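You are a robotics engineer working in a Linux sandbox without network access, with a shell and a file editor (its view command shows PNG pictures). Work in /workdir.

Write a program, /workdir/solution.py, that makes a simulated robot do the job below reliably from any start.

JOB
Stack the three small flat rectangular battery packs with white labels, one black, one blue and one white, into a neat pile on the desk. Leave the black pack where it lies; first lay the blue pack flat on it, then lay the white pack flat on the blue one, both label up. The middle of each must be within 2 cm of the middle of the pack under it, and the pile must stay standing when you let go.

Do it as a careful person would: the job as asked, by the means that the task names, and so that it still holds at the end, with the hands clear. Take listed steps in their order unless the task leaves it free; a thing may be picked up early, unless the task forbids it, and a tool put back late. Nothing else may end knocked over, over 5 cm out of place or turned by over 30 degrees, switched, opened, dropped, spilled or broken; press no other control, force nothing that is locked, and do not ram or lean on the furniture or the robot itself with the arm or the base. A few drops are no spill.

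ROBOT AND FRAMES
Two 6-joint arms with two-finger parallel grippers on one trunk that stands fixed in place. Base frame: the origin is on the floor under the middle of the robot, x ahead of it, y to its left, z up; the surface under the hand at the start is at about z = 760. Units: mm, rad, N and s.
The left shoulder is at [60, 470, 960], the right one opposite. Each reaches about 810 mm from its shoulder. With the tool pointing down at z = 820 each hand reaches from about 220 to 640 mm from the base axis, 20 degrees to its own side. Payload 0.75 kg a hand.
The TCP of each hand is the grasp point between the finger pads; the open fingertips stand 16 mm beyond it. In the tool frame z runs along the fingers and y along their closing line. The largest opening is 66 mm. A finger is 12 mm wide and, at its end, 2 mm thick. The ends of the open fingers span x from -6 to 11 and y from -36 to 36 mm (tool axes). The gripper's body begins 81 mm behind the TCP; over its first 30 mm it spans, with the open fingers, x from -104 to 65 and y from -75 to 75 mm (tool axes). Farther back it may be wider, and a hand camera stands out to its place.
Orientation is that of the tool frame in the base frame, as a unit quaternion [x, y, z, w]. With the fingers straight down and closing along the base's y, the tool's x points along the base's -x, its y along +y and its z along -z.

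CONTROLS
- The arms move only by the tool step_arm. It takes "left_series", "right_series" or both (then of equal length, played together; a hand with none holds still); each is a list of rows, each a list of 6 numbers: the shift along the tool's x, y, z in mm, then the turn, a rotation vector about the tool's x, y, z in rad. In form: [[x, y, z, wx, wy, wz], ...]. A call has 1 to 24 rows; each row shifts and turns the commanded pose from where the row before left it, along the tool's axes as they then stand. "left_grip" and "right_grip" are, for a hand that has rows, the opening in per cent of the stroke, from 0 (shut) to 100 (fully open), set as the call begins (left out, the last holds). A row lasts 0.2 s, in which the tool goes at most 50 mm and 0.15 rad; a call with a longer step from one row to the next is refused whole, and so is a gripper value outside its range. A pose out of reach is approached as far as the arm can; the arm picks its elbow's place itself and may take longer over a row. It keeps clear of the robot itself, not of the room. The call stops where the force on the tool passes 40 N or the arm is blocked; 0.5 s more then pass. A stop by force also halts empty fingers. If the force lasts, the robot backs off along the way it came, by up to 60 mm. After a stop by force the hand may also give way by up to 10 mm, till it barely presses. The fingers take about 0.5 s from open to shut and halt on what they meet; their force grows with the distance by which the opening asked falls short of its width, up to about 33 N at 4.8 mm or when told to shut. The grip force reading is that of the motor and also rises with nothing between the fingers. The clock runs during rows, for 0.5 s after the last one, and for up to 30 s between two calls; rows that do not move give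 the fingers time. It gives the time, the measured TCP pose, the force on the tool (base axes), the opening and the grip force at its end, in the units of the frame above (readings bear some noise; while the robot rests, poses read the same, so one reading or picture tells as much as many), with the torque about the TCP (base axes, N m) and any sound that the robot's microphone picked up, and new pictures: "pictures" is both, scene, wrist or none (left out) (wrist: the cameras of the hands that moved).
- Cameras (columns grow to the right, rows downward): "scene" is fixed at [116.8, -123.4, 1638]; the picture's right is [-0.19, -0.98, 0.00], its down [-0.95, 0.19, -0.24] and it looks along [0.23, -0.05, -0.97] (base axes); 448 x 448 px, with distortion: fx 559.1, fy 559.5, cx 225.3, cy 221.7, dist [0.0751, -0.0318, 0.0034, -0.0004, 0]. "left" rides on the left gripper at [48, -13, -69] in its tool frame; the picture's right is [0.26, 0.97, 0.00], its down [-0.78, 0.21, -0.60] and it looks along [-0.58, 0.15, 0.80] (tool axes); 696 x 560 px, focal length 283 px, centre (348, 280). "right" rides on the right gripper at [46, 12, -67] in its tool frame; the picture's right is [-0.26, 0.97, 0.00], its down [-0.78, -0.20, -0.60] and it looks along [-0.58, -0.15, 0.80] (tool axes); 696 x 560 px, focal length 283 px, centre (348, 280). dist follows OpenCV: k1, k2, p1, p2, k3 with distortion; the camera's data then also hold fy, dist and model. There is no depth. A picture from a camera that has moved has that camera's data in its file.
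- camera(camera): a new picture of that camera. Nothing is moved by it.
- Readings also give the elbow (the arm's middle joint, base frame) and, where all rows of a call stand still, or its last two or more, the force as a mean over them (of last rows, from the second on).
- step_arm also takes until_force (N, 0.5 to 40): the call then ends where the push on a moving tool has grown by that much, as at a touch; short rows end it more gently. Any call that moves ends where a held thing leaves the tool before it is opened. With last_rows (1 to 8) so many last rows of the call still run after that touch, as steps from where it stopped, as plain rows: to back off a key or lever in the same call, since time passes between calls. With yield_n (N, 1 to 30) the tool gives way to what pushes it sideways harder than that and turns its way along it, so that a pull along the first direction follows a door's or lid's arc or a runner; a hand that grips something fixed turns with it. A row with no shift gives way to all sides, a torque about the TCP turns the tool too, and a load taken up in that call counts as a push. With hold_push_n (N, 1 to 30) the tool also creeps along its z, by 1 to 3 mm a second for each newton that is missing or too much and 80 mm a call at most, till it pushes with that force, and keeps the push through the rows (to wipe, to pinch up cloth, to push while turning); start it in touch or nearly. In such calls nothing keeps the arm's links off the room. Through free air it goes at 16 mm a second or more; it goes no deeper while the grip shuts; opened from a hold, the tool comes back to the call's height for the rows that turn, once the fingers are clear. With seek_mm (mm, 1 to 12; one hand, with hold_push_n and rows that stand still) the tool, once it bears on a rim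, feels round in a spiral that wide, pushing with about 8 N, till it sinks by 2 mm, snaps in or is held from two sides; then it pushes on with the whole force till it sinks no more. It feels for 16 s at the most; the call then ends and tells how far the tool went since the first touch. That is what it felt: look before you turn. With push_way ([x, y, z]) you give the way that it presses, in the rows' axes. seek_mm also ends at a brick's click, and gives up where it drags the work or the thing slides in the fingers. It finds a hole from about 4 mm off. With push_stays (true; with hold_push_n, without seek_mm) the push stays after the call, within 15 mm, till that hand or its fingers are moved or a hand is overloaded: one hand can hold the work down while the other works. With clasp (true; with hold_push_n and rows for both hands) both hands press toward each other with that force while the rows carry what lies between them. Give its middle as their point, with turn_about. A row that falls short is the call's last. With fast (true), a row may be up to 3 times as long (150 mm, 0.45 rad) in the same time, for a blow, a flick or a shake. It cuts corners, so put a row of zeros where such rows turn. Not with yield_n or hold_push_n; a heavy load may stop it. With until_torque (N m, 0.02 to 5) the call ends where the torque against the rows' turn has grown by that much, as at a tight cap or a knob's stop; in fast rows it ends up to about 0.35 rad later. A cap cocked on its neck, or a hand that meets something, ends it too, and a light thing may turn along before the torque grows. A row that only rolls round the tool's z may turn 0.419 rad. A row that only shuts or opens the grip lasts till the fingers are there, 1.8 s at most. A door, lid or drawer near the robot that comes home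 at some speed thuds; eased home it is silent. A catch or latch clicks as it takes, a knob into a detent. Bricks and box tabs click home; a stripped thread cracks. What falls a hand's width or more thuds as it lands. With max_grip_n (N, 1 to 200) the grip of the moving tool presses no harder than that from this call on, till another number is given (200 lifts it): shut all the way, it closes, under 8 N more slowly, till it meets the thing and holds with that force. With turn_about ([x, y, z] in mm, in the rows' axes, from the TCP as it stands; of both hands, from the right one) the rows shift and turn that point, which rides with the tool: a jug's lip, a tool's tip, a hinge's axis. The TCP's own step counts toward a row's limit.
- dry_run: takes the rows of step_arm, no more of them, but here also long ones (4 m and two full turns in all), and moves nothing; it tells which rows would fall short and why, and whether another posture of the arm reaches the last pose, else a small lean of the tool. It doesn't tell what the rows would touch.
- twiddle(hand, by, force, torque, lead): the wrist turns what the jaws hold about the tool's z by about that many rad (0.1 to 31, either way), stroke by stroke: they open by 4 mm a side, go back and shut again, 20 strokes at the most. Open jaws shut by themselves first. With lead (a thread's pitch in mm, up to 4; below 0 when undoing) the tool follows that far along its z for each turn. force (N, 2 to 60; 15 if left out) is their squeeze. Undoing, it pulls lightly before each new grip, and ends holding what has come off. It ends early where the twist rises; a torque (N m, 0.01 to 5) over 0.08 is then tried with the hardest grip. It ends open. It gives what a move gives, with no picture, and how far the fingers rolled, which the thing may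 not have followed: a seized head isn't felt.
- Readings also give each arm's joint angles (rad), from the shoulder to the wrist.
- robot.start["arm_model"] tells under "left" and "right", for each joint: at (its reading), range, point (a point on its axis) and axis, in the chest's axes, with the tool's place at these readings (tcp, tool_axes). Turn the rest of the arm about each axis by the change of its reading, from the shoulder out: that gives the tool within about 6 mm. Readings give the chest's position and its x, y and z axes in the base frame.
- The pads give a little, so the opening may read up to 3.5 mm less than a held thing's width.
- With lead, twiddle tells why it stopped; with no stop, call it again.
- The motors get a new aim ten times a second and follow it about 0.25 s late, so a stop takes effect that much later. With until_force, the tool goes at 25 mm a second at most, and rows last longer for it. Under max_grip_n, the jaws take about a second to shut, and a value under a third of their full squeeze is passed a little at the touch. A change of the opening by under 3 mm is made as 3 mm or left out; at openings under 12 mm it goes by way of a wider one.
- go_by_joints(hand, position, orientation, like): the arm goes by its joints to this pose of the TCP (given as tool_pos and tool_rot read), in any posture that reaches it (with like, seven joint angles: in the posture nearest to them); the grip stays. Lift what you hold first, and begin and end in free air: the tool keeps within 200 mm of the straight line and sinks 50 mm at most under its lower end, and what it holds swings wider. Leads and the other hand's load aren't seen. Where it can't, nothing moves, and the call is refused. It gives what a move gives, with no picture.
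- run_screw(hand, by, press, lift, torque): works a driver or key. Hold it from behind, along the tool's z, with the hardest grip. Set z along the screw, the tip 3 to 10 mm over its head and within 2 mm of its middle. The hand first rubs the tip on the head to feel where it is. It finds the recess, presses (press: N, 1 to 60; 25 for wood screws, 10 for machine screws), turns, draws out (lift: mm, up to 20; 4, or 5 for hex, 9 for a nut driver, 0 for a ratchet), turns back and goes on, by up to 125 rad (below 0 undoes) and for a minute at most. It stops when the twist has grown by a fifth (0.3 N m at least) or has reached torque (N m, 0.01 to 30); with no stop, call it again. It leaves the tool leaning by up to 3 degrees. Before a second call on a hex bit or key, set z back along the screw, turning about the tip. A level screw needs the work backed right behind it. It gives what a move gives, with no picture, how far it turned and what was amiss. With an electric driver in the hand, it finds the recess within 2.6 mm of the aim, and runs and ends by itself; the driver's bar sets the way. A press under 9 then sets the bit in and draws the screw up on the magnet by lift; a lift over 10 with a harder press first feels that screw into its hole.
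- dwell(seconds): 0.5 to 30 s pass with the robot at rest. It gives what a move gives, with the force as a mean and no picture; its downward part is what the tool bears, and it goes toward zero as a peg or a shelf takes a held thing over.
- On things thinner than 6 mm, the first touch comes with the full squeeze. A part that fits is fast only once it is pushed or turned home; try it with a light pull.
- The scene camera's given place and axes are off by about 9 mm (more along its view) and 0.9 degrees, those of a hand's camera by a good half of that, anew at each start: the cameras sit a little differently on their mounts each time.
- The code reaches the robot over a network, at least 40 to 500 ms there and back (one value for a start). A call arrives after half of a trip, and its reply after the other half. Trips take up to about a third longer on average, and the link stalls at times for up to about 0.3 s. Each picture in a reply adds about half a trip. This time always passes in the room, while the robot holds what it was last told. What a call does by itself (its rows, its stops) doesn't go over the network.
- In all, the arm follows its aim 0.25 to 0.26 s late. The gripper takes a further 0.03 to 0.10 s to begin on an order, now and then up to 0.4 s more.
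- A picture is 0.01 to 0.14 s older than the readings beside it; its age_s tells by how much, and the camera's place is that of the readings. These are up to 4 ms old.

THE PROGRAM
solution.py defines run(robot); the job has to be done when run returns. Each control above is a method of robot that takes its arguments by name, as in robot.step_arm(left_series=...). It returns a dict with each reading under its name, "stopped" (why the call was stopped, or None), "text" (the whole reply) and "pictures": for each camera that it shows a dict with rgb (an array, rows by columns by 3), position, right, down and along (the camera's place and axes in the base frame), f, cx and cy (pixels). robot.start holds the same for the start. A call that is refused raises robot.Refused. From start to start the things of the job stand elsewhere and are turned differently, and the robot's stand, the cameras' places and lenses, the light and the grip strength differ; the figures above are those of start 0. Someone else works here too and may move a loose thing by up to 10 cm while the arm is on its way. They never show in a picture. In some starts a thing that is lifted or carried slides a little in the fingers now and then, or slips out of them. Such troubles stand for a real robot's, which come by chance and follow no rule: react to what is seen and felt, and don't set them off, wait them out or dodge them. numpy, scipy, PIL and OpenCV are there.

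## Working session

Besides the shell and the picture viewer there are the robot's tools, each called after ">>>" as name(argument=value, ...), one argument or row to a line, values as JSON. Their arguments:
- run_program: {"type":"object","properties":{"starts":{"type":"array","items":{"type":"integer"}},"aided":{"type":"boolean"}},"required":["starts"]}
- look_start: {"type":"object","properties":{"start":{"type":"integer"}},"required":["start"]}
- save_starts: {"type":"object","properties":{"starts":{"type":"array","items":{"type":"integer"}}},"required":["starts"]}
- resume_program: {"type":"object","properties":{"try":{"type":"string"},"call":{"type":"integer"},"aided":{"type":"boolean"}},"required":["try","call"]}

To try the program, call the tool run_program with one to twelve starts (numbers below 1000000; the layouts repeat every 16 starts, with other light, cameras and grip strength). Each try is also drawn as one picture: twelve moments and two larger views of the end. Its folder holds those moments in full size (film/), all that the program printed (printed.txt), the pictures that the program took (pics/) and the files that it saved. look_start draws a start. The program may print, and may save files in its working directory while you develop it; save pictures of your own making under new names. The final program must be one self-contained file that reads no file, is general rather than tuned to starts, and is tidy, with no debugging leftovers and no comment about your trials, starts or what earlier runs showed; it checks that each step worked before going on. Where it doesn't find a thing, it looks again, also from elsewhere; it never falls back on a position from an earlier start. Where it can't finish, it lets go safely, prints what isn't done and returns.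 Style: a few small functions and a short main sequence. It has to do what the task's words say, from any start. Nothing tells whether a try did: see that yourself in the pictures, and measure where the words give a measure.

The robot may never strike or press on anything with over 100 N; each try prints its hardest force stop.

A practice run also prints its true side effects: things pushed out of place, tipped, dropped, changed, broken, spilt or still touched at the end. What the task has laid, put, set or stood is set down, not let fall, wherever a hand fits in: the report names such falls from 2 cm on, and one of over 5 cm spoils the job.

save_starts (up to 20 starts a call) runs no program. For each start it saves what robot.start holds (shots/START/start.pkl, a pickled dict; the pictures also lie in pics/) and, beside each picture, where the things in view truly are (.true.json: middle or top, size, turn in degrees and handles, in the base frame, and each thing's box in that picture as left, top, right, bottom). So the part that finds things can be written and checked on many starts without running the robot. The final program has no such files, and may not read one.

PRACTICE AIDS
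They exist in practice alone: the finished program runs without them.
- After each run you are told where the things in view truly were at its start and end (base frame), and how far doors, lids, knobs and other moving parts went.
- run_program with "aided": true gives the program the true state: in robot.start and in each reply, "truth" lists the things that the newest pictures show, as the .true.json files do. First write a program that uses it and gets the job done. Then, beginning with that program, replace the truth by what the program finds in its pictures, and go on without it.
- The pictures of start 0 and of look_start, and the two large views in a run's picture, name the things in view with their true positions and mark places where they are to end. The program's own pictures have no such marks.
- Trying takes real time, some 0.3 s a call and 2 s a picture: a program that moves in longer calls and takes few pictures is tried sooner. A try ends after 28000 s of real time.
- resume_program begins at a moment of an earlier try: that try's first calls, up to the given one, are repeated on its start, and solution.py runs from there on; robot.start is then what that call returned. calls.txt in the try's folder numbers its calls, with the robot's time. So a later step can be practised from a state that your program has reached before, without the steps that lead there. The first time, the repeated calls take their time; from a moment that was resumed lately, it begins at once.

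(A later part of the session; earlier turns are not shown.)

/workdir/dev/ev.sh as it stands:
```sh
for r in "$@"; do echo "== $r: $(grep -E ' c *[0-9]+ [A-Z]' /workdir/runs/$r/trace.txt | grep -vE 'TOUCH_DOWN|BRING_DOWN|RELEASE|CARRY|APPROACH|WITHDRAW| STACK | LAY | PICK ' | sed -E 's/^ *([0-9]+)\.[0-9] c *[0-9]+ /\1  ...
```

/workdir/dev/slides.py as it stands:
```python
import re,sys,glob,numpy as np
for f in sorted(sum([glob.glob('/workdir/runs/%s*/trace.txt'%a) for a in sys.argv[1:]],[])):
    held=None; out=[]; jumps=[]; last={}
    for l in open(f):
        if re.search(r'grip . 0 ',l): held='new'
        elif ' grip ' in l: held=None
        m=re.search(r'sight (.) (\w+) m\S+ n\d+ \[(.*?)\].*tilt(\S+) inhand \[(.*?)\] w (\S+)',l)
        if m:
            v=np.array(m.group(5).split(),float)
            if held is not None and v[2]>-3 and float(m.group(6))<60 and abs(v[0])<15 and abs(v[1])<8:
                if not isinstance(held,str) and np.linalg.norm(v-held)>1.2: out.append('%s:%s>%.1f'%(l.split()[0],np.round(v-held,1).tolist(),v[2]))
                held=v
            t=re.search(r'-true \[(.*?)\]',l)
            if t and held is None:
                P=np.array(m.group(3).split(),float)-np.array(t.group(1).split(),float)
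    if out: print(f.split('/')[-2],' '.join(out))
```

```bash
cd /workdir && cat dev/mk.sh && sed -n 1,380p dev/final.py
```

```text
cd /workdir
cat dev/p_head.py dev/p_vision.py dev/p_arm.py dev/p_task.py > dev/final.py
if [ "$1" = final ]; then cp dev/final.py solution.py; else cat dev/final.py dev/p_debug.py > solution.py; fi
python3 -m py_compile solution.py && wc -l dev/final.py
"""Stacks the battery packs: the blue one on the black one, then the white one on the blue one.

Poses are 4 x 4 matrices with z up. A pack's origin is the middle of its top, with x along the
print; a hand's origin lies between its fingertips, which close along y.
"""
import itertools

import cv2
import numpy as np
from numpy.linalg import inv, norm
from scipy.spatial.transform import Rotation

DESK = 760                          # height of the desk, mm
LENGTH, WIDTH, THICK = 54, 24, 10   # size of a pack
OPENING = 66                        # widest opening of the fingers
REACH = 575                         # farthest that a wrist is sent from its shoulder
TRUNK = 238                         # least x of a gripper's body that keeps it clear of the trunk
LAMP = 490                          # greatest x of a raised gripper that keeps it clear of the desk lamp
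TRAVEL = DESK + 145                 # height of the fingertips while an empty hand travels
CLEARANCE = 16                      # gap between a carried pack and the others
STAGE = 60                          # how far a pack is carried between two looks at it
PILE = ("black", "blue", "white")
ATTEMPTS = 12

# The print on every pack's label, in shades of ink, at PRINT_SCALE characters per mm.
PRINT_SCALE = 2.5
PRINT = np.float32([[1 - 0.093 * " .:-=+*#%@".index(c) for c in row.strip("|")] for row in """
|                                                                                             |
|                                                                                             |
|            .::       .:.                            ..                                      |
|   :-:      .--.      :-:                          .-===-.      .:------:     .-.      .-:   |
|   -+-       ..        .                          .==::-+-      .:::::-+-     .=-      :=:   |
|   -*-       ..        .    .::..   .. .:..       :=:   -=.           -=.      -=.     ==.   |
|   -*-      .--.      :=:  :=====:  -=--===.      ..    -=.          .=:       :=:    :=-    |
|   -*-      .+=.      :+: .+=:.:==. =*-..-+-           .=-           --.       .--.   -=.    |
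|   -*-      .+=.      :+: -+:   -+: =+:  .==        .:-==.          :=:         :=:  .=-     |
|   -*-      .+=. .... :+: =+.   :+- -=.  .==.       .:-==:          -=.         .=-  :=:     |
|   -*-      .+=..-==-.:+:.=+.   :+- -=   .==.          .-=.        .=-           -=. -=.     |
|   -*-      .+=. .... :+: =+.   :+: -=   .==.           :+:        :=.           :=::=:      |
|   -*-      .+=.      :+: -+:   -+: -=   .==.     :-.   :+:        -=.           .-===.      |
|   -*=..:....+=.      :+: .==..:==  -=.  .==.     :+-..:==. .-:   .==.            :+*-       |
|   :++====-:.=-.      :=:  :=====.  --   .--.      :=====:  :=:   .--             .-=:       |
|   ........  ..        .    ..::.   ..    ..        .::..    .     ..               .        |
|                                                                                             |
|                                                                                             |
|                                                                                             |
|                                                                                             |
|                                                                                .            |
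|      .:::.       .::.       .:::.                                  ...       .==:           |
|    .-+###+-.   .=*##*-.    :+*#*+-                                :+*+-      :*#-           |
|    -*%**#%*:  .+%#**##=   :*%#+*%*:                               =#@%+.     :*#-           |
|   .+%+:.-+*-  -##-..=%*:  =%*: :+%+.             ..     .        .+#*##-     :*#-           |
|   -##-   ...  =%*.  :##- .+%=   -%*:       .-=::-++-. :=+=:      -**-+#=.    :*#-.-=+=:     |
|  .=%*: ..    .+%+.  .*%= .*%=   -##-       .*%*++*%#+-=*#%*:    .=#=.-#*:    :*%+=+*##+:    |
|  .=%#==+*+:  .*%+.  .+%+.:#%-   :#%-       .*@#=::*@%+-:=#%=.   :*#- .*#-    :*%#-..=##-    |
|  .+%%#+*#%*- .*%+.  .+%+.-#%-   :#%=       .*@*:  =%%=  .*%+.   -#*.  =#+.   :*%+.  :*#=    |
|  .+@%+:.-*%+.:*%+.  .+%+.-#%-   :#%=       .*@+.  -##-  .+%+.  .+#+.  -#*:   :*#=   .+#=.   |
|  .+%#-   =%*:.+%+.  .+%+.:#%=   :#%-       .*%+.  -##:  .+%+.  :*%*===*%#-   :*#-   .+#=.   |
|  .=%#:   -%#:.+%+.  :*%= .*%=   -##-       .*%+.  -##:  .+%+.  -#@#####%%+.  :*#-   .+#=.   |
|  .-%#-   =%#: =%*.  :##- .+%=   =%*:       .*%+.  -##:  .+%+. .+%*-:---+#*:  :*#-   .+#=.   |
|   :*%+:.:*%+. -##- .=%*:  =%*: .+%+.       .*@+.  -##:  .+%+. :##-     :*#=  :*#-   .+#=.   |
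|   .=#%*+#%#-  .+%#++##=.  :*%*+*%*-        .*%+.  -##:  .+%+..=%*:     .=%+. :*#-   .+#=.   |
|    .=*###*-.   :+###*=.    :+###*-.        .+*=.  -*+:  .=*=..=*=.      -*+: :++-   .=*=.   |
|     .:--::.     .:-::       .:-:.          .::.   .::.   .:.  .:.       ..:.  ...    .:.    |
|                                                                                             |
""".strip().splitlines()])
DITHER = np.random.default_rng(0).normal(size=(1000, 1000)).astype(np.float32)


class Trouble(Exception):
    """A step did not work out."""


# ---------------------------------------------------------------- geometry

def rot(vector):
    return cv2.Rodrigues(np.array(vector, float))[0]


def rotvec(matrix):
    return Rotation.from_matrix(matrix).as_rotvec()


def pose(place=(0, 0, 0), turn=(0, 0, 0)):
    """A 4 x 4 pose from a place and a rotation vector or matrix."""
    out = np.eye(4)
    out[:3, :3] = turn if np.ndim(turn) == 2 else rot(turn)
    out[:3, 3] = place
    return out


def raised(frame, height):
    return pose((0, 0, height)) @ frame


def yaw_of(frame):
    return np.arctan2(frame[1, 0], frame[0, 0])


def flattened(frame):
    return pose(frame[:3, 3], (0, 0, yaw_of(frame)))


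def tilt_of(frame):
    return np.degrees(np.arccos(np.clip(frame[2, 2], -1, 1)))


def apart(a, b):
    return norm(a[:2, 3] - b[:2, 3])


# ---------------------------------------------------------------- pictures

def blur(image, sigma):
    return cv2.GaussianBlur(image, (0, 0), sigma, borderType=cv2.BORDER_REFLECT)


def camera_pose(picture):
    axes = np.array([picture["right"], picture["down"], picture["along"]]).T
    return pose(picture["position"], Rotation.from_matrix(axes).as_matrix())


def project(picture, points):
    """Pixels of points that are given in the camera's frame."""
    depth = np.maximum(points[..., 2], 1e-3)
    x, y = (np.clip(points[..., i] / depth, -2, 2) for i in (0, 1))
    if picture.get("dist") is not None:
        k1, k2, p1, p2, k3 = picture["dist"]
        r2 = np.minimum(x * x + y * y, 1)
        gain = 1 + r2 * (k1 + r2 * (k2 + r2 * k3))
        x, y = (x * gain + 2 * p1 * x * y + p2 * (r2 + 2 * x * x),
                y * gain + 2 * p2 * x * y + p1 * (r2 + 2 * y * y))
    return np.stack([x * picture["f"] + picture["cx"],
                     y * picture.get("fy", picture["f"]) + picture["cy"]], -1).astype(np.float32)


def plane_view(picture, image, plane, size, scale):
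    """What the image shows of a rectangle about a plane's origin (camera frame), seen square on."""
    x, y = ((np.arange(round(s * scale)) + 0.5) / scale - s / 2 for s in size)
    points = plane[:3, 3] + x[None, :, None] * plane[:3, 0] - y[:, None, None] * plane[:3, 1]
    return cv2.remap(image, project(picture, points), None, cv2.INTER_LINEAR)


def pack_template(name, pixel):
    """A pack on wood at 1 px/mm, in the colour channel that shows it best."""
    body, wood = (0.9, 0.65) if name == "white" else (0.2, 0.85)
    face = np.full((76, 151), wood, np.float32)
    face[8:-8, 8:-8] = body
    face[15:-15, 25:-25] = 1
    face[19:-19, 29:-29] = PRINT
    return cv2.resize(blur(face, PRINT_SCALE * np.hypot(0.5, 0.6 * pixel)), (60, 30), interpolation=cv2.INTER_AREA)


def likely_places(picture, name, plane, span):
    """(score, pose) of the best template matches in a square of a plane (camera frame)."""
    pixel = norm(plane[:3, 3]) / picture["f"]
    channel = picture["rgb"][..., 2 if name == "white" else 0].astype(np.float32)
    view = plane_view(picture, blur(channel, max(0.3, 0.45 / pixel)), plane, (span, span), 1)
    template, middle, found = pack_template(name, pixel), (span - 1) / 2, []
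    for degrees in range(0, 360, 10):
        turned = cv2.warpAffine(view, cv2.getRotationMatrix2D((middle, middle), -degrees, 1), view.shape)
        match = cv2.matchTemplate(turned + 2 * DITHER[:span, :span], template, cv2.TM_CCOEFF_NORMED)
        for row, col in np.argwhere((match > 0.35) & (match == cv2.dilate(match, np.ones((21, 21))))):
            shift = pose((col + 29.5 - middle, middle - row - 14.5, 0))
            found.append((match[row, col], plane @ pose(turn=(0, 0, np.radians(degrees))) @ shift))
    return sorted(found, key=lambda item: -item[0])


def colour_of(picture, pack):
    """Name of the pack at this pose (camera frame), from its rim's colour against its label's."""
    view = plane_view(picture, picture["rgb"], pack, (50, 16), 1) + 5.0
    rim = np.median(view[:, :3], axis=(0, 1))
    ink, paper = np.percentile(view[:, 5:18], (3, 80), axis=(0, 1))
    red, _, blue = rim / paper
    if red > min(0.75, 0.45 + 0.55 * ink[0] / paper[0]):
        return "white"
    return "blue" if blue - red > 0.3 * min(red, 1 - red) else "black"


def fit_print(picture, pack):
    """Refine a pack's pose (camera frame) on its label's print; returns the correlation and the pose."""
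    grey = picture["rgb"].mean(2, dtype=np.float32)
    size, units = np.array(PRINT.shape[::-1]) / PRINT_SCALE, np.diag([0.15, 0.15, 0.5, 0.02, 0.02, 0.008])

    def pattern(image, sigma):
        image = blur(image + 1e-3, sigma * PRINT_SCALE)
        image = (image / blur(image, (0.6 + 1.5 * haze) * PRINT_SCALE)).ravel()
        return (image - image.mean()) / (norm(image - image.mean()) + 1e-6)

    def moved(by):
        ray = pack[:3, 3] / norm(pack[:3, 3])
        return pose(pack[:3, 3] + pack[:3, :2] @ by[:2] + ray * by[2], pack[:3, :3] @ rot(by[3:]))

    def seen(by):
        return pattern(plane_view(picture, grey, moved(by), size, PRINT_SCALE), sigma)

    for sigma, damping in ((1.4, 3e-3), (0.8, 1e-3), (0.35, 1e-4)):
        haze = np.hypot(sigma, 0.7 * norm(pack[:3, 3]) / picture["f"])
        wanted = pattern(PRINT, haze)
        for _ in range(10):
            slope = np.array([seen(unit) - seen(-unit) for unit in units]) / 2
            step = np.linalg.solve(slope @ slope.T + damping * np.diag([.01, .01, .1, 1, 1, .01]),
                                   slope @ (wanted - seen(np.zeros(6))))
            pack = moved(step @ units * 6 / max(6, np.abs(step).max()))
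            if np.abs(step).max() < 0.1 * sigma:
                break
    return seen(np.zeros(6)) @ wanted, pack


def guesses(picture, camera, name, expected, span):
    """Poses (camera frame) to fit a pack's label from: the expected one, then look-alikes round it."""
    for height in (0, -3, -6):
        yield inv(camera) @ raised(expected, height)
    for height in (0, 12, -12):
        places = likely_places(picture, name, inv(camera) @ raised(flattened(expected), height), span)
        yield from [pack for _, pack in places if colour_of(picture, pack) == name][:6]


def camera_offset(picture, grey, mount):
    """How far a hand camera sits from its given mount, by the outline of the open fingertips."""
    half = np.array([(-7.9, 39.5, 14), (-5.1, 33.6, 0), (5.1, 33.2, 0), (7.6, 33.2, 14)])
    corners = np.array([half, half[::-1] * (1, -1, 1)])
    ends = np.stack([corners[:, :-1], corners[:, 1:]]).reshape(2, -1, 3)
    ends = (ends - mount[:3, 3]) @ mount[:3, :3]
    points = np.linspace(*ends, 10)[1:-1]
    along = np.diff(project(picture, ends), axis=0)[0]
    outward = along[:, ::-1] * (-1, 1) / norm(along, axis=1)[:, None]
    best = np.zeros(3)
    for step, counts in ((1.5, (11, 11, 18)), (0.3, (6, 6, 10))):
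        slope = np.gradient(blur(np.sqrt(grey), 1 + step))
        offsets = best + step * np.array(list(itertools.product(*(range(-n, n + 1) for n in counts))))
        pixels = project(picture, points - offsets[:, None, None]).reshape(len(offsets), -1, 2)
        down, right = (cv2.remap(s, pixels, None, cv2.INTER_LINEAR).reshape(len(offsets), 8, -1) for s in slope)
        contrast = (right * outward[:, 0] + down * outward[:, 1]).mean((1, 2))
        best = offsets[contrast.argmax()]
    return best


# ---------------------------------------------------------------- the arms

class Arm:
    """One arm with its camera. Its joints trail their command, so each is led by a learnt amount."""

    JOINTS = [0, 1, 3, 4, 5, 6]
    TIPS = pose((0, 0, 16), (0, np.pi, 0))      # the hand in the tool's frame
    BODY = np.transpose([(x, way * y, z, 1) for way in (-1, 1)      # corners of the gripper and the wrist
                         for x, y, z in ((120, 25, 125), (20, 75, 130), (45, 35, 260), (-45, 35, 260))])

    def __init__(self, robot, side):
        self.robot, self.side, start = robot, side, robot.start
        model, chest = start["arm_model"][side], np.array(start["chest position"])
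        self.zero, self.points, self.axes = (np.array(model[key])[self.JOINTS] for key in ("at", "point", "axis"))
        self.points += chest
        self.tool = pose(chest + model["tcp"], Rotation.from_matrix(np.transpose(model["tool_axes"])).as_matrix())
        self.shoulder = self.points[1]
        self.level = np.eye(3)                  # turns the hand as it is read into the hand as it is
        self.read(start)
        self.command, self.back, self.forth = self.joints, np.zeros(6), np.zeros(6)
        self.mount = self.given_mount = inv(self.hand) @ camera_pose(start["pictures"][side])
        self.fingers = start["pictures"][side]["rgb"].mean(2, dtype=np.float32)
        self.home = pose((280, np.sign(self.shoulder[1]) * 420, DESK + 200))
        self.adrift = True                      # the commanded pose is only roughly known
        self.other = None
        self.load = None                        # the name of the pack in the hand
        self.source = self.seat = self.held = None      # its pose on the desk; in the hand at first and now

    def read(self, reply):
        turn = Rotation.from_quat(reply[self.side + "_tool_rot"]).as_matrix()
        tool = pose(reply[self.side + "_tool_pos"], turn)
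        self.joints = self.solve(tool, np.array(reply[self.side + "_joint angles"])[self.JOINTS])
        self.reading, self.width = tool @ self.TIPS, reply[self.side + "_width"]

    @property
    def hand(self):
        return pose(self.reading[:3, 3], self.level @ self.reading[:3, :3])

    def forward(self, joints):
        """The tool's pose and Jacobian at these joint angles."""
        frame, axes, points = np.eye(4), [], []
        for axis, point, angle in zip(self.axes, self.points, joints - self.zero):
            axes.append(frame[:3, :3] @ axis)
            points.append(frame[:3, :3] @ point + frame[:3, 3])
            frame = frame @ pose(point, axis * angle) @ pose(-point)
        frame = frame @ self.tool
        return frame, np.hstack([np.cross(axes, frame[:3, 3] - points), axes]).T

    def solve(self, tool, joints):
        """The joint angles near the given ones that put the tool at this pose."""
        for _ in range(20):
            frame, jacobian = self.forward(joints)
            step = np.linalg.solve(jacobian, np.r_[tool[:3, 3] - frame[:3, 3], rotvec(tool[:3, :3] @ frame[:3, :3].T)])
            joints = joints + step * 0.3 / max(0.3, np.abs(step).max())
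            if np.abs(step).max() < 1e-6:
                break
        return joints

    def overreach(self, hand):
        """By how much this pose is too far out from the shoulder; below 0 if it is within reach."""
        wrist = hand[:3, 3] + 216 * self.level.T @ hand[:3, 2] - self.shoulder
        return norm(wrist[:2]) - np.sqrt(REACH ** 2 - wrist[2] ** 2)

    def cramp(self, hand):
        """By how much this pose is too near the trunk; below 0 if it is clear."""
        return TRUNK - (hand[:3, 3] + 130 * self.level.T @ hand[:3, 2])[0]

    def overhang(self, hand):
        """By how much this pose is too near the lamp; below 0 if it is clear, or low enough to pass under."""
        return min((hand @ self.BODY)[0].max() - LAMP, 3 * (hand[2, 3] - DESK - 70))

    def bearing(self, hand):
        return np.arctan2(*(hand[:2, 3] - self.shoulder[:2])[::-1])

    def roll(self, hand):
        return (yaw_of(hand) - self.bearing(hand) + np.pi) % (2 * np.pi) - np.pi

    def strain(self, hand):
        """How awkward this pose is for the arm; infinite if the arm can't take it."""
        beyond = max(self.overreach(hand), self.cramp(hand))
        if beyond > -10 or abs(self.roll(hand)) > 2.8:
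            return np.inf
        return abs(self.roll(hand)) + max(0, beyond + 30) / 2

    def line(self, goal, stride, share=1):
        """Joint angles along a share of the straight line to the goal, eased and kept within bounds."""
        start, path = self.hand, [self.joints]
        shift = goal[:3, 3] - start[:3, 3]
        turn = self.roll(goal) + self.bearing(goal) - self.roll(start) - self.bearing(start)
        lean = rotvec(start[:3, :3].T @ rot((0, 0, -turn)) @ goal[:3, :3])
        count = 3 + int(1.6 * share * max(norm(shift), 220 * abs(turn), 400 * norm(lean)) / stride)
        for part in share * (1 - np.cos(np.linspace(0, np.pi, count + 1)[1:])) / 2:
            hand = pose(start[:3, 3] + part * shift, rot((0, 0, part * turn)) @ start[:3, :3] @ rot(part * lean))
            hand[0, 3] -= max(0, self.overhang(hand))
            hand[:3, 3] -= max(0, self.overreach(hand)) * rot((0, 0, self.bearing(hand)))[:, 0]
            hand[0, 3] += max(0, self.cramp(hand))
            path.append(self.solve(pose(hand[:3, 3], self.level.T @ hand[:3, :3]) @ inv(self.TIPS), path[-1]))
        return path

    def play(self, commands, **options):
        """Send the arm through these commanded joint angles."""
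        rows, here = [], self.forward(self.command)[0]
        for command in commands:
            whole = inv(here) @ self.forward(command)[0]
            parts = 1 + int(max(norm(whole[:3, 3]) / 45, norm(rotvec(whole[:3, :3])) / 0.14))
            for joints in np.linspace(self.command, command, parts + 1)[1:]:
                there = self.forward(joints)[0]
                step, here = inv(here) @ there, there
                rows.append([*step[:3, 3].tolist(), *rotvec(step[:3, :3]).tolist()])
            self.command = command
        rows.append([0] * 6)
        for first in range(0, len(rows), 24):
            reply = self.robot.step_arm(**{self.side + "_series": rows[first:first + 24]}, **options)
            self.read(reply)
            if reply["stopped"]:
                self.command, self.adrift = self.joints, True
                raise Trouble(f"the {self.side} arm was stopped: {reply['stopped']}")
        return reply

    def follow(self, path, learn=True):
        """Move through these joint angles; in free air, learn from it how far the joints trail."""
        lead, commands = self.command - self.joints, []
        for step, joints in zip(np.diff(path, axis=0), path[1:]):
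            moving = np.abs(step) > 0.002 / len(path)
            lead = np.where(moving, np.where(step > 0, self.forth, self.back), lead)
            commands.append(joints + lead)
        self.play(commands)
        if learn:
            lead, moved = self.command - self.joints, self.joints - path[0]
            self.forth = np.where((moved > 0.004) & (step > 0), lead, np.maximum(self.forth, lead))
            self.back = np.where((moved < -0.004) & (step < 0), lead, np.minimum(self.back, lead))

    def move(self, goal, stride=30, share=1):
        self.follow(self.line(goal, stride, share))

    def grip(self, opening):
        self.play([self.command] * 4, **{self.side + "_grip": 100 * min(1, opening / OPENING)})

    def travel(self, goal):
        """Go up, across and down to the goal with an empty hand."""
        for frame in (self.hand, goal):
            if frame[2, 3] < TRAVEL - 20:
```

```bash
cd /workdir && sed -n 380,760p dev/final.py
```

```text
            if frame[2, 3] < TRAVEL - 20:
                self.move(raised(frame, TRAVEL - frame[2, 3]))
        self.move(goal)

    def park(self):
        """Withdraw to the side, and set the commanded pose anew there."""
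        if apart(self.hand, self.home) > 30 or self.adrift:
            self.travel(self.home)
            self.grip(OPENING)
            tool = self.forward(self.joints)[0]
            reply = self.robot.go_by_joints(
                hand=self.side, position=tool[:3, 3].tolist(), like=np.insert(self.joints, 2, 0).tolist(),
                orientation=Rotation.from_matrix(tool[:3, :3]).as_quat().tolist())
            self.command, self.adrift = self.joints, False
            self.read(reply)

    def hover(self, goal):
        """Come to a pose high over the desk, and try the joints' play there."""
        self.other.park()
        self.travel(goal)
        if self.width < OPENING - 2:
            self.grip(OPENING)
        for way in (-1, 1):
            self.follow(np.linspace(self.joints, self.joints + way * np.array([2, 3, -4, 4, 4, 4]) / 100, 7))

    def snap(self):
        """A picture from the hand's camera, and that camera's pose."""
        picture = self.play([], pictures="wrist")["pictures"][self.side]
        if self.width > OPENING - 2:
            self.fingers = np.maximum(self.fingers, picture["rgb"].mean(2, dtype=np.float32))
            self.mount = self.given_mount @ pose(camera_offset(picture, self.fingers, self.given_mount))
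        return picture, self.hand @ self.mount

    def sight(self, name, guess, span):
        """The pose of the named pack, at the guess or within a square round it; None if it isn't seen."""
        picture, camera = self.snap()
        for start in guesses(picture, camera, name, guess, span):
            match, pack = fit_print(picture, start)
            tracked = norm(pack[:3, 3]) < 150 and norm((camera @ pack - guess)[:3, 3]) < 7.5
            if match > 0.7 and norm(pack[:3, 3] - start[:3, 3]) < 40 and (tracked or colour_of(picture, pack) == name):
                return camera @ pack
        return None

    def level_on(self, pack):
        """Correct the hand's tilt by a pack that lies flat; returns the pack's corrected pose."""
        in_hand, level = inv(self.hand) @ pack, rot(np.cross(pack[:3, 2], (0, 0, 1))) @ self.level
        if tilt_of(level) < 8:
            self.level = level
        return self.hand @ in_hand


class Cell:
    """The two arms, and what is known of the desk."""

    def __init__(self, robot):
        self.robot, self.arms = robot, [Arm(robot, "left"), Arm(robot, "right")]
        self.arms[0].other, self.arms[1].other = self.arms[::-1]
        self.packs = {}         # where each lying pack was last seen
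        self.tried = []         # arms and grasps that did not get the present step done
        self.laid = 1           # how many packs the pile has
        self.scene = None

    def survey(self):
        """Take a picture of the desk without the arms in it; returns it and the camera's pose."""
        for arm in self.arms:
            arm.park()
        picture = self.robot.camera(camera="scene")["pictures"]["scene"]
        self.scene = picture, camera_pose(picture)
        return self.scene

    def nearest(self, place):
        return min(self.arms, key=lambda arm: arm.overreach(place))


# ---------------------------------------------------------------- finding things

def places_to_look(cell, name):
    """Where the pack was last seen; then where the scene camera shows its like; then all over the desk."""
    if name in cell.packs:
        yield cell.packs[name]
    picture, camera = cell.survey()
    likely = []
    for score, pack in likely_places(picture, name, inv(camera) @ pose((420, 0, DESK + THICK)), 900):
        place = camera @ pack
        near = place[0, 3] > 170 and cell.nearest(place).overreach(place) < 100
        if near and len(likely) < 25 and colour_of(picture, pack) == name:
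            likely.append((score + fit_print(picture, pack)[0], place))
    ranked = [place for _, place in sorted(likely, key=lambda item: -item[0])]
    yield from [place for i, place in enumerate(ranked) if all(apart(place, p) > 40 for p in ranked[:i])][:3]
    for y, x in itertools.product((80, 200, 320, -80, -200, -320), (280, 420)):
        yield pose((x, y, DESK + THICK))


def look_over(cell, place):
    """Bring the nearer hand's camera over a place; returns that arm."""
    arm = cell.nearest(place)
    arm.hover(pose((*place[:2, 3], TRAVEL), (0, 0, arm.bearing(place))))
    return arm


def find(cell, name):
    """Note the pose of a pack, made sure of by reading its label with a hand camera."""
    for place in places_to_look(cell, name):
        arm = look_over(cell, place)
        pack = arm.sight(name, place, 300)
        if pack is not None:
            cell.packs[name] = pack
            arm.move(pose((*pack[:2, 3], DESK + 75), (0, 0, arm.bearing(pack))), 20)
            see(cell, arm, name, 240)
            cell.packs[name] = arm.level_on(cell.packs[name])
            return
    raise Trouble(f"the {name} pack is nowhere to be seen")


def clutter(cell, spot):
    """How unfit a spot is to lay a pack on, by how it differs from the bare desk round the packs."""
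    picture, camera = cell.scene
    image = blur(np.log(picture["rgb"] + np.float32(10)), 1.5)
    here, *others = (plane_view(picture, image, inv(camera) @ pose((*place[:2, 3], DESK)), (110, 110), 0.25)
                     for place in (spot, *cell.packs.values()))
    odd = np.percentile(np.abs(here - np.median(others, axis=(0, 1, 2))).max(2), 97)
    return 150 * odd + 2 * max(0, 95 - min(apart(spot, pack) for pack in cell.packs.values()))


def see(cell, arm, name, span=140):
    """Look at a lying pack again and note its pose; returns how far that is from the last one."""
    before = cell.packs[name]
    pack = arm.sight(name, before, span)
    if pack is None:
        raise Trouble(f"the {name} pack is not where it was expected")
    cell.packs[name] = pack
    return apart(before, pack)


def see_held(arm):
    """The pose of the pack in the hand, as the camera shows it now."""
    pack = arm.sight(arm.load, arm.hand @ arm.held, 100)
    if pack is None or arm.width < WIDTH - 6:
        raise Trouble(f"the {arm.load} pack does not sit in the {arm.side} hand as it should")
    arm.held = inv(arm.hand) @ pack
    return arm.held


# ---------------------------------------------------------------- planning

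def span_of(grasp):
    """The size of the pack between the fingers."""
    return WIDTH if abs(grasp[1, 1]) > 0.7 else LENGTH


def fingers_fit(hand, span, other):
    """Whether the fingers, opened for this span, come down clear of another pack."""
    tips = [(x, way * (span / 2 + y), 0, 1) for x in (-6, 6) for y in (2, 12) for way in (-1, 1)]
    x, y, z, _ = inv(other) @ hand @ np.transpose(tips)
    return not np.any((abs(x) < LENGTH / 2 + 2) & (abs(y) < WIDTH / 2 + 2) & (z < -2))


def beside(arm, end, grasp):
    """A place near the end pose, from over which the camera sees past the held pack to the lower one."""
    hand = raised(end, CLEARANCE) @ grasp
    eye, past = (hand @ arm.mount)[:3, 3], (hand @ pose((-12, 48 * np.sign(arm.given_mount[1, 3]), -20)))[:3, 3]
    seen = eye + (past - eye) * (end[2, 3] - THICK - eye[2]) / (past[2] - eye[2])
    return pose((*(end[:2, 3] - seen[:2]), 0)) @ end


def plan(cell, name, target):
    """The easiest way for one arm to bring a pack to the target: cost, arm, grasp and turn at the end."""
    pack, ways = flattened(cell.packs[name]), []
    others = [other for key, other in cell.packs.items() if key != name]
    margin = 3 if any(apart(pack, other) < 24 for other in others) else 1
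    for arm, quarter, lean, flip in itertools.product(cell.arms, range(4), range(-30, 31, 6), (0, np.pi)):
        depth = THICK - margin - 5 * abs(np.sin(np.radians(lean)))
        grasp = pose((0, 0, -depth), (0, 0, quarter * np.pi / 2)) @ pose(turn=(0, np.radians(lean), 0))
        turn = pose(turn=(0, 0, flip))
        start, end = pack @ grasp, target @ turn
        cost = abs(lean) + 30 * (abs(lean) > 24) + 14 * (quarter % 2) + flip
        cost += arm.strain(start) + arm.strain(end @ grasp) + min(15, arm.strain(beside(arm, end, grasp) @ grasp) / 4)
        cost += 60 * sum(not fingers_fit(start, span_of(grasp), other) for other in others)
        cost += 8 * sum(other is arm and grasp[:2, 1] @ old[:2, 1] > 0.7 for other, old in cell.tried)
        ways.append((cost, arm, grasp, turn))
    return min(ways, key=lambda way: way[0])


def choose(cell, name, target):
    """The arm, grasp and turn to try next."""
    cost, arm, grasp, turn = plan(cell, name, target)
    if cost == np.inf:
        raise Trouble(f"no arm can bring the {name} pack to its place")
    cell.tried.append((arm, grasp))
    return arm, grasp, turn


# ---------------------------------------------------------------- moving a pack

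def steer(arm, look, slack):
    """Move the hand to the goal that look() sees, again and again till it is there."""
    for attempt in range(8):
        goal = look()
        shift, turn = (inv(flattened(goal)) @ arm.hand)[:3, 3], rotvec((inv(goal) @ arm.hand)[:3, :3])
        if np.all(abs(shift) < np.add(slack, 0.3 * attempt)) and norm(turn) < 0.05:
            return
        arm.move(goal, 12)
    raise Trouble(f"the {arm.side} hand does not get to its place")


def approach(cell, arm, name, grasp):
    """Bring the open hand by eye to just over its grasp on a lying pack."""
    def goal(height):
        return flattened(cell.packs[name]) @ grasp @ pose((0, 0, height))

    arm.hover(goal(TRAVEL - DESK))
    for span, next_height in ((300, 65), (240, 30), (140, None)):
        see(cell, arm, name, span)
        if span < 300:
            cell.packs[name] = arm.level_on(cell.packs[name])
        if abs(arm.roll(goal(0))) > 2.95 or max(arm.overreach(goal(0)), arm.cramp(goal(0))) > 0:
            raise Trouble(f"the {name} pack lies otherwise than was planned for")
        if next_height:
            arm.move(goal(next_height), 20)


def pick(cell, arm, name, grasp):
    """From just over a pack, grasp it and lift it just over the others."""
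    def goal(height):
        if see(cell, arm, name) > 8:
            raise Trouble(f"the {name} pack has moved")
        return flattened(cell.packs[name]) @ grasp @ pose((0, 0, height))

    arm.grip(span_of(grasp) + 20)
    steer(arm, lambda: goal(13), (4, 2, 3))
    steer(arm, lambda: goal(0), (4, 2.5, 0.7))
    arm.load, arm.source = name, cell.packs.pop(name)
    arm.held = inv(arm.hand) @ arm.source
    arm.grip(0)
    if abs(arm.width + 1 - span_of(grasp)) > 4:
        raise Trouble(f"the fingers did not close squarely on the {name} pack")
    arm.seat = see_held(arm)
    arm.move(carried(cell, arm, arm.source), 8)


def carried(cell, arm, place):
    """The hand's pose that holds its pack over this place, just clear of the other packs."""
    top = max([place[2, 3] - THICK, DESK + THICK] + [pack[2, 3] for pack in cell.packs.values()])
    return raised(flattened(place), top + THICK + CLEARANCE - place[2, 3]) @ inv(arm.held)


def resting_spot(cell, arm, place):
    """The nearest bare spot on the held pack's way from its source to this place."""
    here = arm.hand @ arm.held
    spots = [pose((*xy, arm.source[2, 3]), (0, 0, yaw_of(here)))
             for xy in np.linspace(arm.source[:2, 3], place[:2, 3], 40)]
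    return min(spots, key=lambda spot: (spot is not spots[0]) * clutter(cell, spot) + apart(spot, here) / 3)


def carry(cell, arm, grasp, place):
    """Carry the held pack over a place in stages; lay it down and grasp it afresh if it has slid."""
    name, stages = arm.load, None
    for _ in range(30):
        here = arm.hand @ see_held(arm)
        if stages == 1:
            return
        spot = resting_spot(cell, arm, place) if arm.held[2, 3] < arm.seat[2, 3] - 2 else place
        if apart(here, spot) < apart(here, place) - 10:
            lay_on_desk(cell, arm, spot)
            pick(cell, arm, name, grasp)
        else:
            stages = 1 + apart(here, place) // STAGE
            arm.move(carried(cell, arm, place), 15, 1 / stages)
    raise Trouble(f"the {name} pack does not get to its place")


def bring_down(cell, arm, end, gap):
    """Bring the held pack by eye to a small gap over the end pose."""
    arm.move(carried(cell, arm, end), 15)
    steer(arm, lambda: raised(end, gap + 7) @ inv(see_held(arm)), (3, 2, 3))
    steer(arm, lambda: raised(end, gap) @ inv(see_held(arm)), (2.5, 1.5, 1.3))


def touch_down(arm, depth):
    """Lower the hand till it bears on something, by depth at most."""
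    start = arm.hand
    for sunk in np.arange(2.5, depth, 2.5):
        arm.follow(arm.line(raised(start, -sunk), 12), learn=False)
        if arm.hand[2, 3] - (start[2, 3] - sunk) > 3:
            break


def release(cell, arm):
    """Open the fingers and rise from the pack."""
    arm.grip(arm.width + 20)
    cell.packs[arm.load], arm.load = flattened(arm.hand @ arm.held), None
    arm.move(raised(arm.hand, 35), 8)


def lay_on_desk(cell, arm, spot):
    """Lay the held pack on the desk at this spot, and look at it there."""
    name = arm.load
    bring_down(cell, arm, raised(spot, min(arm.source[2, 3], DESK + THICK + 5) - spot[2, 3]), 7)
    touch_down(arm, 18)
    release(cell, arm)
    see(cell, arm, name)


def put_aside(cell, name):
    """Lay a pack on a bare spot from which either arm can take it."""
    def drawback(spot):
        return clutter(cell, spot) + max(0, 30 + max(arm.overreach(spot) for arm in cell.arms))

    cell.survey()
    spot = min((pose((x, y, DESK + THICK), (0, 0, yaw_of(cell.packs[name])))
                for x in range(270, 450, 10) for y in range(-120, 121, 10)), key=drawback)
    arm, grasp, turn = choose(cell, name, spot)
    approach(cell, arm, name, grasp)
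    pick(cell, arm, name, grasp)
    carry(cell, arm, grasp, spot @ turn)
    lay_on_desk(cell, arm, spot @ turn)
    cell.tried.clear()


def stack(cell, upper, lower):
    """Lay the upper pack on the lower one, and check that it lies there flat and in the middle."""
    def target():
        return raised(flattened(cell.packs[lower]), THICK)

    find(cell, upper)
    if lower in cell.packs and apart(cell.packs[upper], cell.packs[lower]) < 45:
        put_aside(cell, upper)
    find(cell, lower)
    if cell.laid > 1 and cell.packs[lower][2, 3] < DESK + (cell.laid - 0.5) * THICK:
        cell.laid -= 1
        raise Trouble(f"the {lower} pack no longer lies on the pile")
    if plan(cell, upper, target())[0] > 40:
        put_aside(cell, upper)
    arm, grasp, turn = choose(cell, upper, target())
    approach(cell, arm, lower, turn @ grasp)
    approach(cell, arm, upper, grasp)
    pick(cell, arm, upper, grasp)
    end = target() @ turn
    carry(cell, arm, grasp, beside(arm, end, grasp))
    if see(cell, arm, lower) > 7:
        end = target() @ turn
    bring_down(cell, arm, end, 4)
    release(cell, arm)
    see(cell, arm, upper)
    error = inv(end) @ cell.packs[upper]
    if np.any(abs(error[:3, 3]) > (8, 5, 3)) or tilt_of(error) > 5:
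        raise Trouble(f"the {upper} pack does not lie squarely on the {lower} one")
    cell.laid += 1
    cell.tried.clear()


def withdraw(cell, arm):
    """Put back what the hand still holds, and take the hand away."""
    if arm.load and arm.width > 5:
        arm.move(carried(cell, arm, arm.source), 15)
        arm.move(raised(flattened(arm.source), 6) @ inv(arm.held), 8)
        touch_down(arm, 11)
        release(cell, arm)
    elif arm.load:
        cell.packs[arm.load], arm.load = pose((*arm.hand[:2, 3], DESK + THICK)), None
    arm.park()


def run(robot):
    cell = Cell(robot)
    for attempt in range(ATTEMPTS + 3):     # the last rounds serve only to take the hands away
        try:
            for arm in cell.arms:
                withdraw(cell, arm)
            if cell.laid == len(PILE) or attempt >= ATTEMPTS:
                break
            stack(cell, upper=PILE[cell.laid], lower=PILE[cell.laid - 1])
        except (Trouble, robot.Refused) as trouble:
            print(f"Trying again, since {trouble}.")
    for level in range(1, len(PILE)):
        state = "Done" if level < cell.laid else "Not done"
        print(f"{state}: laying the {PILE[level]} pack on the {PILE[level - 1]} one.")
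```

```bash
cd /workdir && sh dev/ev.sh $(cd runs; ls -d 022_*) 2>&1 | head -80; python3 dev/slides.py 022 2>&1 | tail -30; awk 'length>120' dev/final.py | wc -l; python3 -m pyflakes dev/final.py 2>&1 | head
```

```text
== 022_start100: 14 FIND blue|31 FIND black|57 PLAN blue cost inf left yaw 0 lean -30 flip False|57 PUT_ASIDE blue|67 PLAN blue cost 0.7 left yaw 0 lean -0 flip False|135 PLAN blue cost 2.5 right yaw 180 lean -0 flip False|257 OK-blue|268 FIND white|286 FIND blue|300 PLAN white cost 1.7 right yaw 180 lean -0 flip False|387 OK-white|398 PRINT Done: laying the blue pack on the black one.|398 PRINT Done: laying the white pack on the blue one.|
== 022_start101: 13 FIND blue|29 FIND black|56 PLAN blue cost 39.6 left yaw -90 lean 18 flip False|175 OK-blue|187 FIND white|203 FIND blue|217 PLAN white cost 21.2 right yaw 180 lean -18 flip False|298 OK-white|310 PRINT Done: laying the blue pack on the black one.|310 PRINT Done: laying the white pack on the blue one.|
== 022_start102: 13 FIND blue|31 FIND black|60 PLAN blue cost 22.9 left yaw 0 lean -18 flip True|141 OK-blue|153 FIND white|183 FIND blue|209 PLAN white cost 59.1 right yaw 90 lean -24 flip False|209 PUT_ASIDE white|220 PLAN white cost 7.4 right yaw 180 lean -6 flip False|292 PLAN white cost 19.6 left yaw 0 lean -18 flip False|366 RESTING_SPOT|442 OK-white|454 PRINT Done: laying the blue pack on the black one.|454 PRINT Done: laying the white pack on the blue one.|
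== 022_start103: 13 FIND blue|30 FIND black|57 PLAN blue cost 48.1 right yaw -90 lean 24 flip False|57 PUT_ASIDE blue|67 PLAN blue cost 2.9 left yaw 0 lean -0 flip False|124 PLAN blue cost 2.5 right yaw 0 lean -0 flip False|221 OK-blue|232 FIND white|249 FIND blue|262 PLAN white cost 3.7 right yaw 180 lean -0 flip True|329 OK-white|339 PRINT Done: laying the blue pack on the black one.|339 PRINT Done: laying the white pack on the blue one.|
== 022_start104: 13 FIND blue|29 FIND black|54 PLAN blue cost 23.0 left yaw 0 lean 12 flip False|126 OK-blue|136 FIND white|153 FIND blue|176 PLAN white cost 86.6 right yaw 180 lean -30 flip False|176 PUT_ASIDE white|186 PLAN white cost 0.3 right yaw 180 lean -0 flip False|247 PLAN white cost 26.9 left yaw 180 lean 12 flip True|334 OK-white|344 PRINT Done: laying the blue pack on the black one.|344 PRINT Done: laying the white pack on the blue one.|
== 022_start105: 13 FIND blue|33 FIND black|62 PLAN blue cost 31.8 left yaw 0 lean -24 flip True|131 OK-blue|143 FIND white|160 FIND blue|184 PLAN white cost 27.5 right yaw 90 lean -12 flip False|276 OK-white|287 PRINT Done: laying the blue pack on the black one.|287 PRINT Done: laying the white pack on the blue one.|
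== 022_start106: 13 FIND blue|28 FIND black|54 PLAN blue cost 2.7 left yaw 180 lean -0 flip False|140 OK-blue|150 FIND white|167 FIND blue|190 PLAN white cost 9.8 left yaw 180 lean 6 flip False|278 OK-white|288 PRINT Done: laying the blue pack on the black one.|288 PRINT Done: laying the white pack on the blue one.|
== 022_start107: 13 FIND blue|30 FIND black|57 PLAN blue cost 3.4 left yaw 0 lean -0 flip False|141 OK-blue|155 FIND white|172 FIND blue|196 PLAN white cost 24.5 right yaw 180 lean -24 flip False|297 OK-white|311 PRINT Done: laying the blue pack on the black one.|311 PRINT Done: laying the white pack on the blue one.|
== 022_start108: 13 FIND blue|30 FIND black|57 PLAN blue cost 3.2 left yaw 0 lean -0 flip False|143 OK-blue|157 FIND white|174 FIND blue|196 PLAN white cost inf left yaw 0 lean -30 flip False|196 PUT_ASIDE white|206 PLAN white cost 2.0 right yaw 180 lean -0 flip False|271 PLAN white cost 3.1 left yaw 180 lean -0 flip False|365 OK-white|375 PRINT Done: laying the blue pack on the black one.|375 PRINT Done: laying the white pack on the blue one.|
== 022_start109: 13 FIND blue|27 FIND black|52 PLAN blue cost 1.7 left yaw 0 lean -0 flip False|128 OK-blue|138 FIND white|154 FIND blue|176 PLAN white cost 91.5 right yaw 90 lean -30 flip False|176 PUT_ASIDE white|185 PLAN white cost 0.3 right yaw 180 lean -0 flip False|250 PLAN white cost 2.1 left yaw 0 lean -0 flip False|352 OK-white|362 PRINT Done: laying the blue pack on the black one.|362 PRINT Done: laying the white pack on the blue one.|
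== 022_start110: 15 FIND blue|32 FIND black|62 PLAN blue cost 18.7 left yaw 0 lean -18 flip False|151 OK-blue|164 FIND white|182 FIND blue|197 PLAN white cost 28.6 right yaw 90 lean -12 flip False|290 OK-white|302 PRINT Done: laying the blue pack on the black one.|302 PRINT Done: laying the white pack on the blue one.|
== 022_start111: 14 FIND blue|32 FIND black|60 PLAN blue cost inf left yaw 0 lean -30 flip False|60 PUT_ASIDE blue|70 PLAN blue cost 12.8 left yaw 0 lean -12 flip False|136 PLAN blue cost 7.0 right yaw 180 lean -6 flip False|240 OK-blue|250 FIND white|269 FIND blue|283 PLAN white cost 0.5 right yaw 180 lean -0 flip False|367 OK-white|377 PRINT Done: laying the blue pack on the black one.|377 PRINT Done: laying the white pack on the blue one.|
022_start101 127.5:[0.4, 0.0, -1.6]>6.1
022_start102 366.7:[-0.9, 0.1, -3.4]>4.5 425.9:[-0.8, -0.1, 1.4]>8.1
0
python3.13: No module named pyflakes
```

```bash
cd /workdir && sh dev/mk.sh final && cmp solution.py dev/final.py && grep -n -i -E "truth|open\(|debug|trace|pickle|\.json" solution.py; md5sum solution.py
```

```text
756 dev/final.py
a00037726766e325f8ffd6e9be3e5e39  solution.py
```

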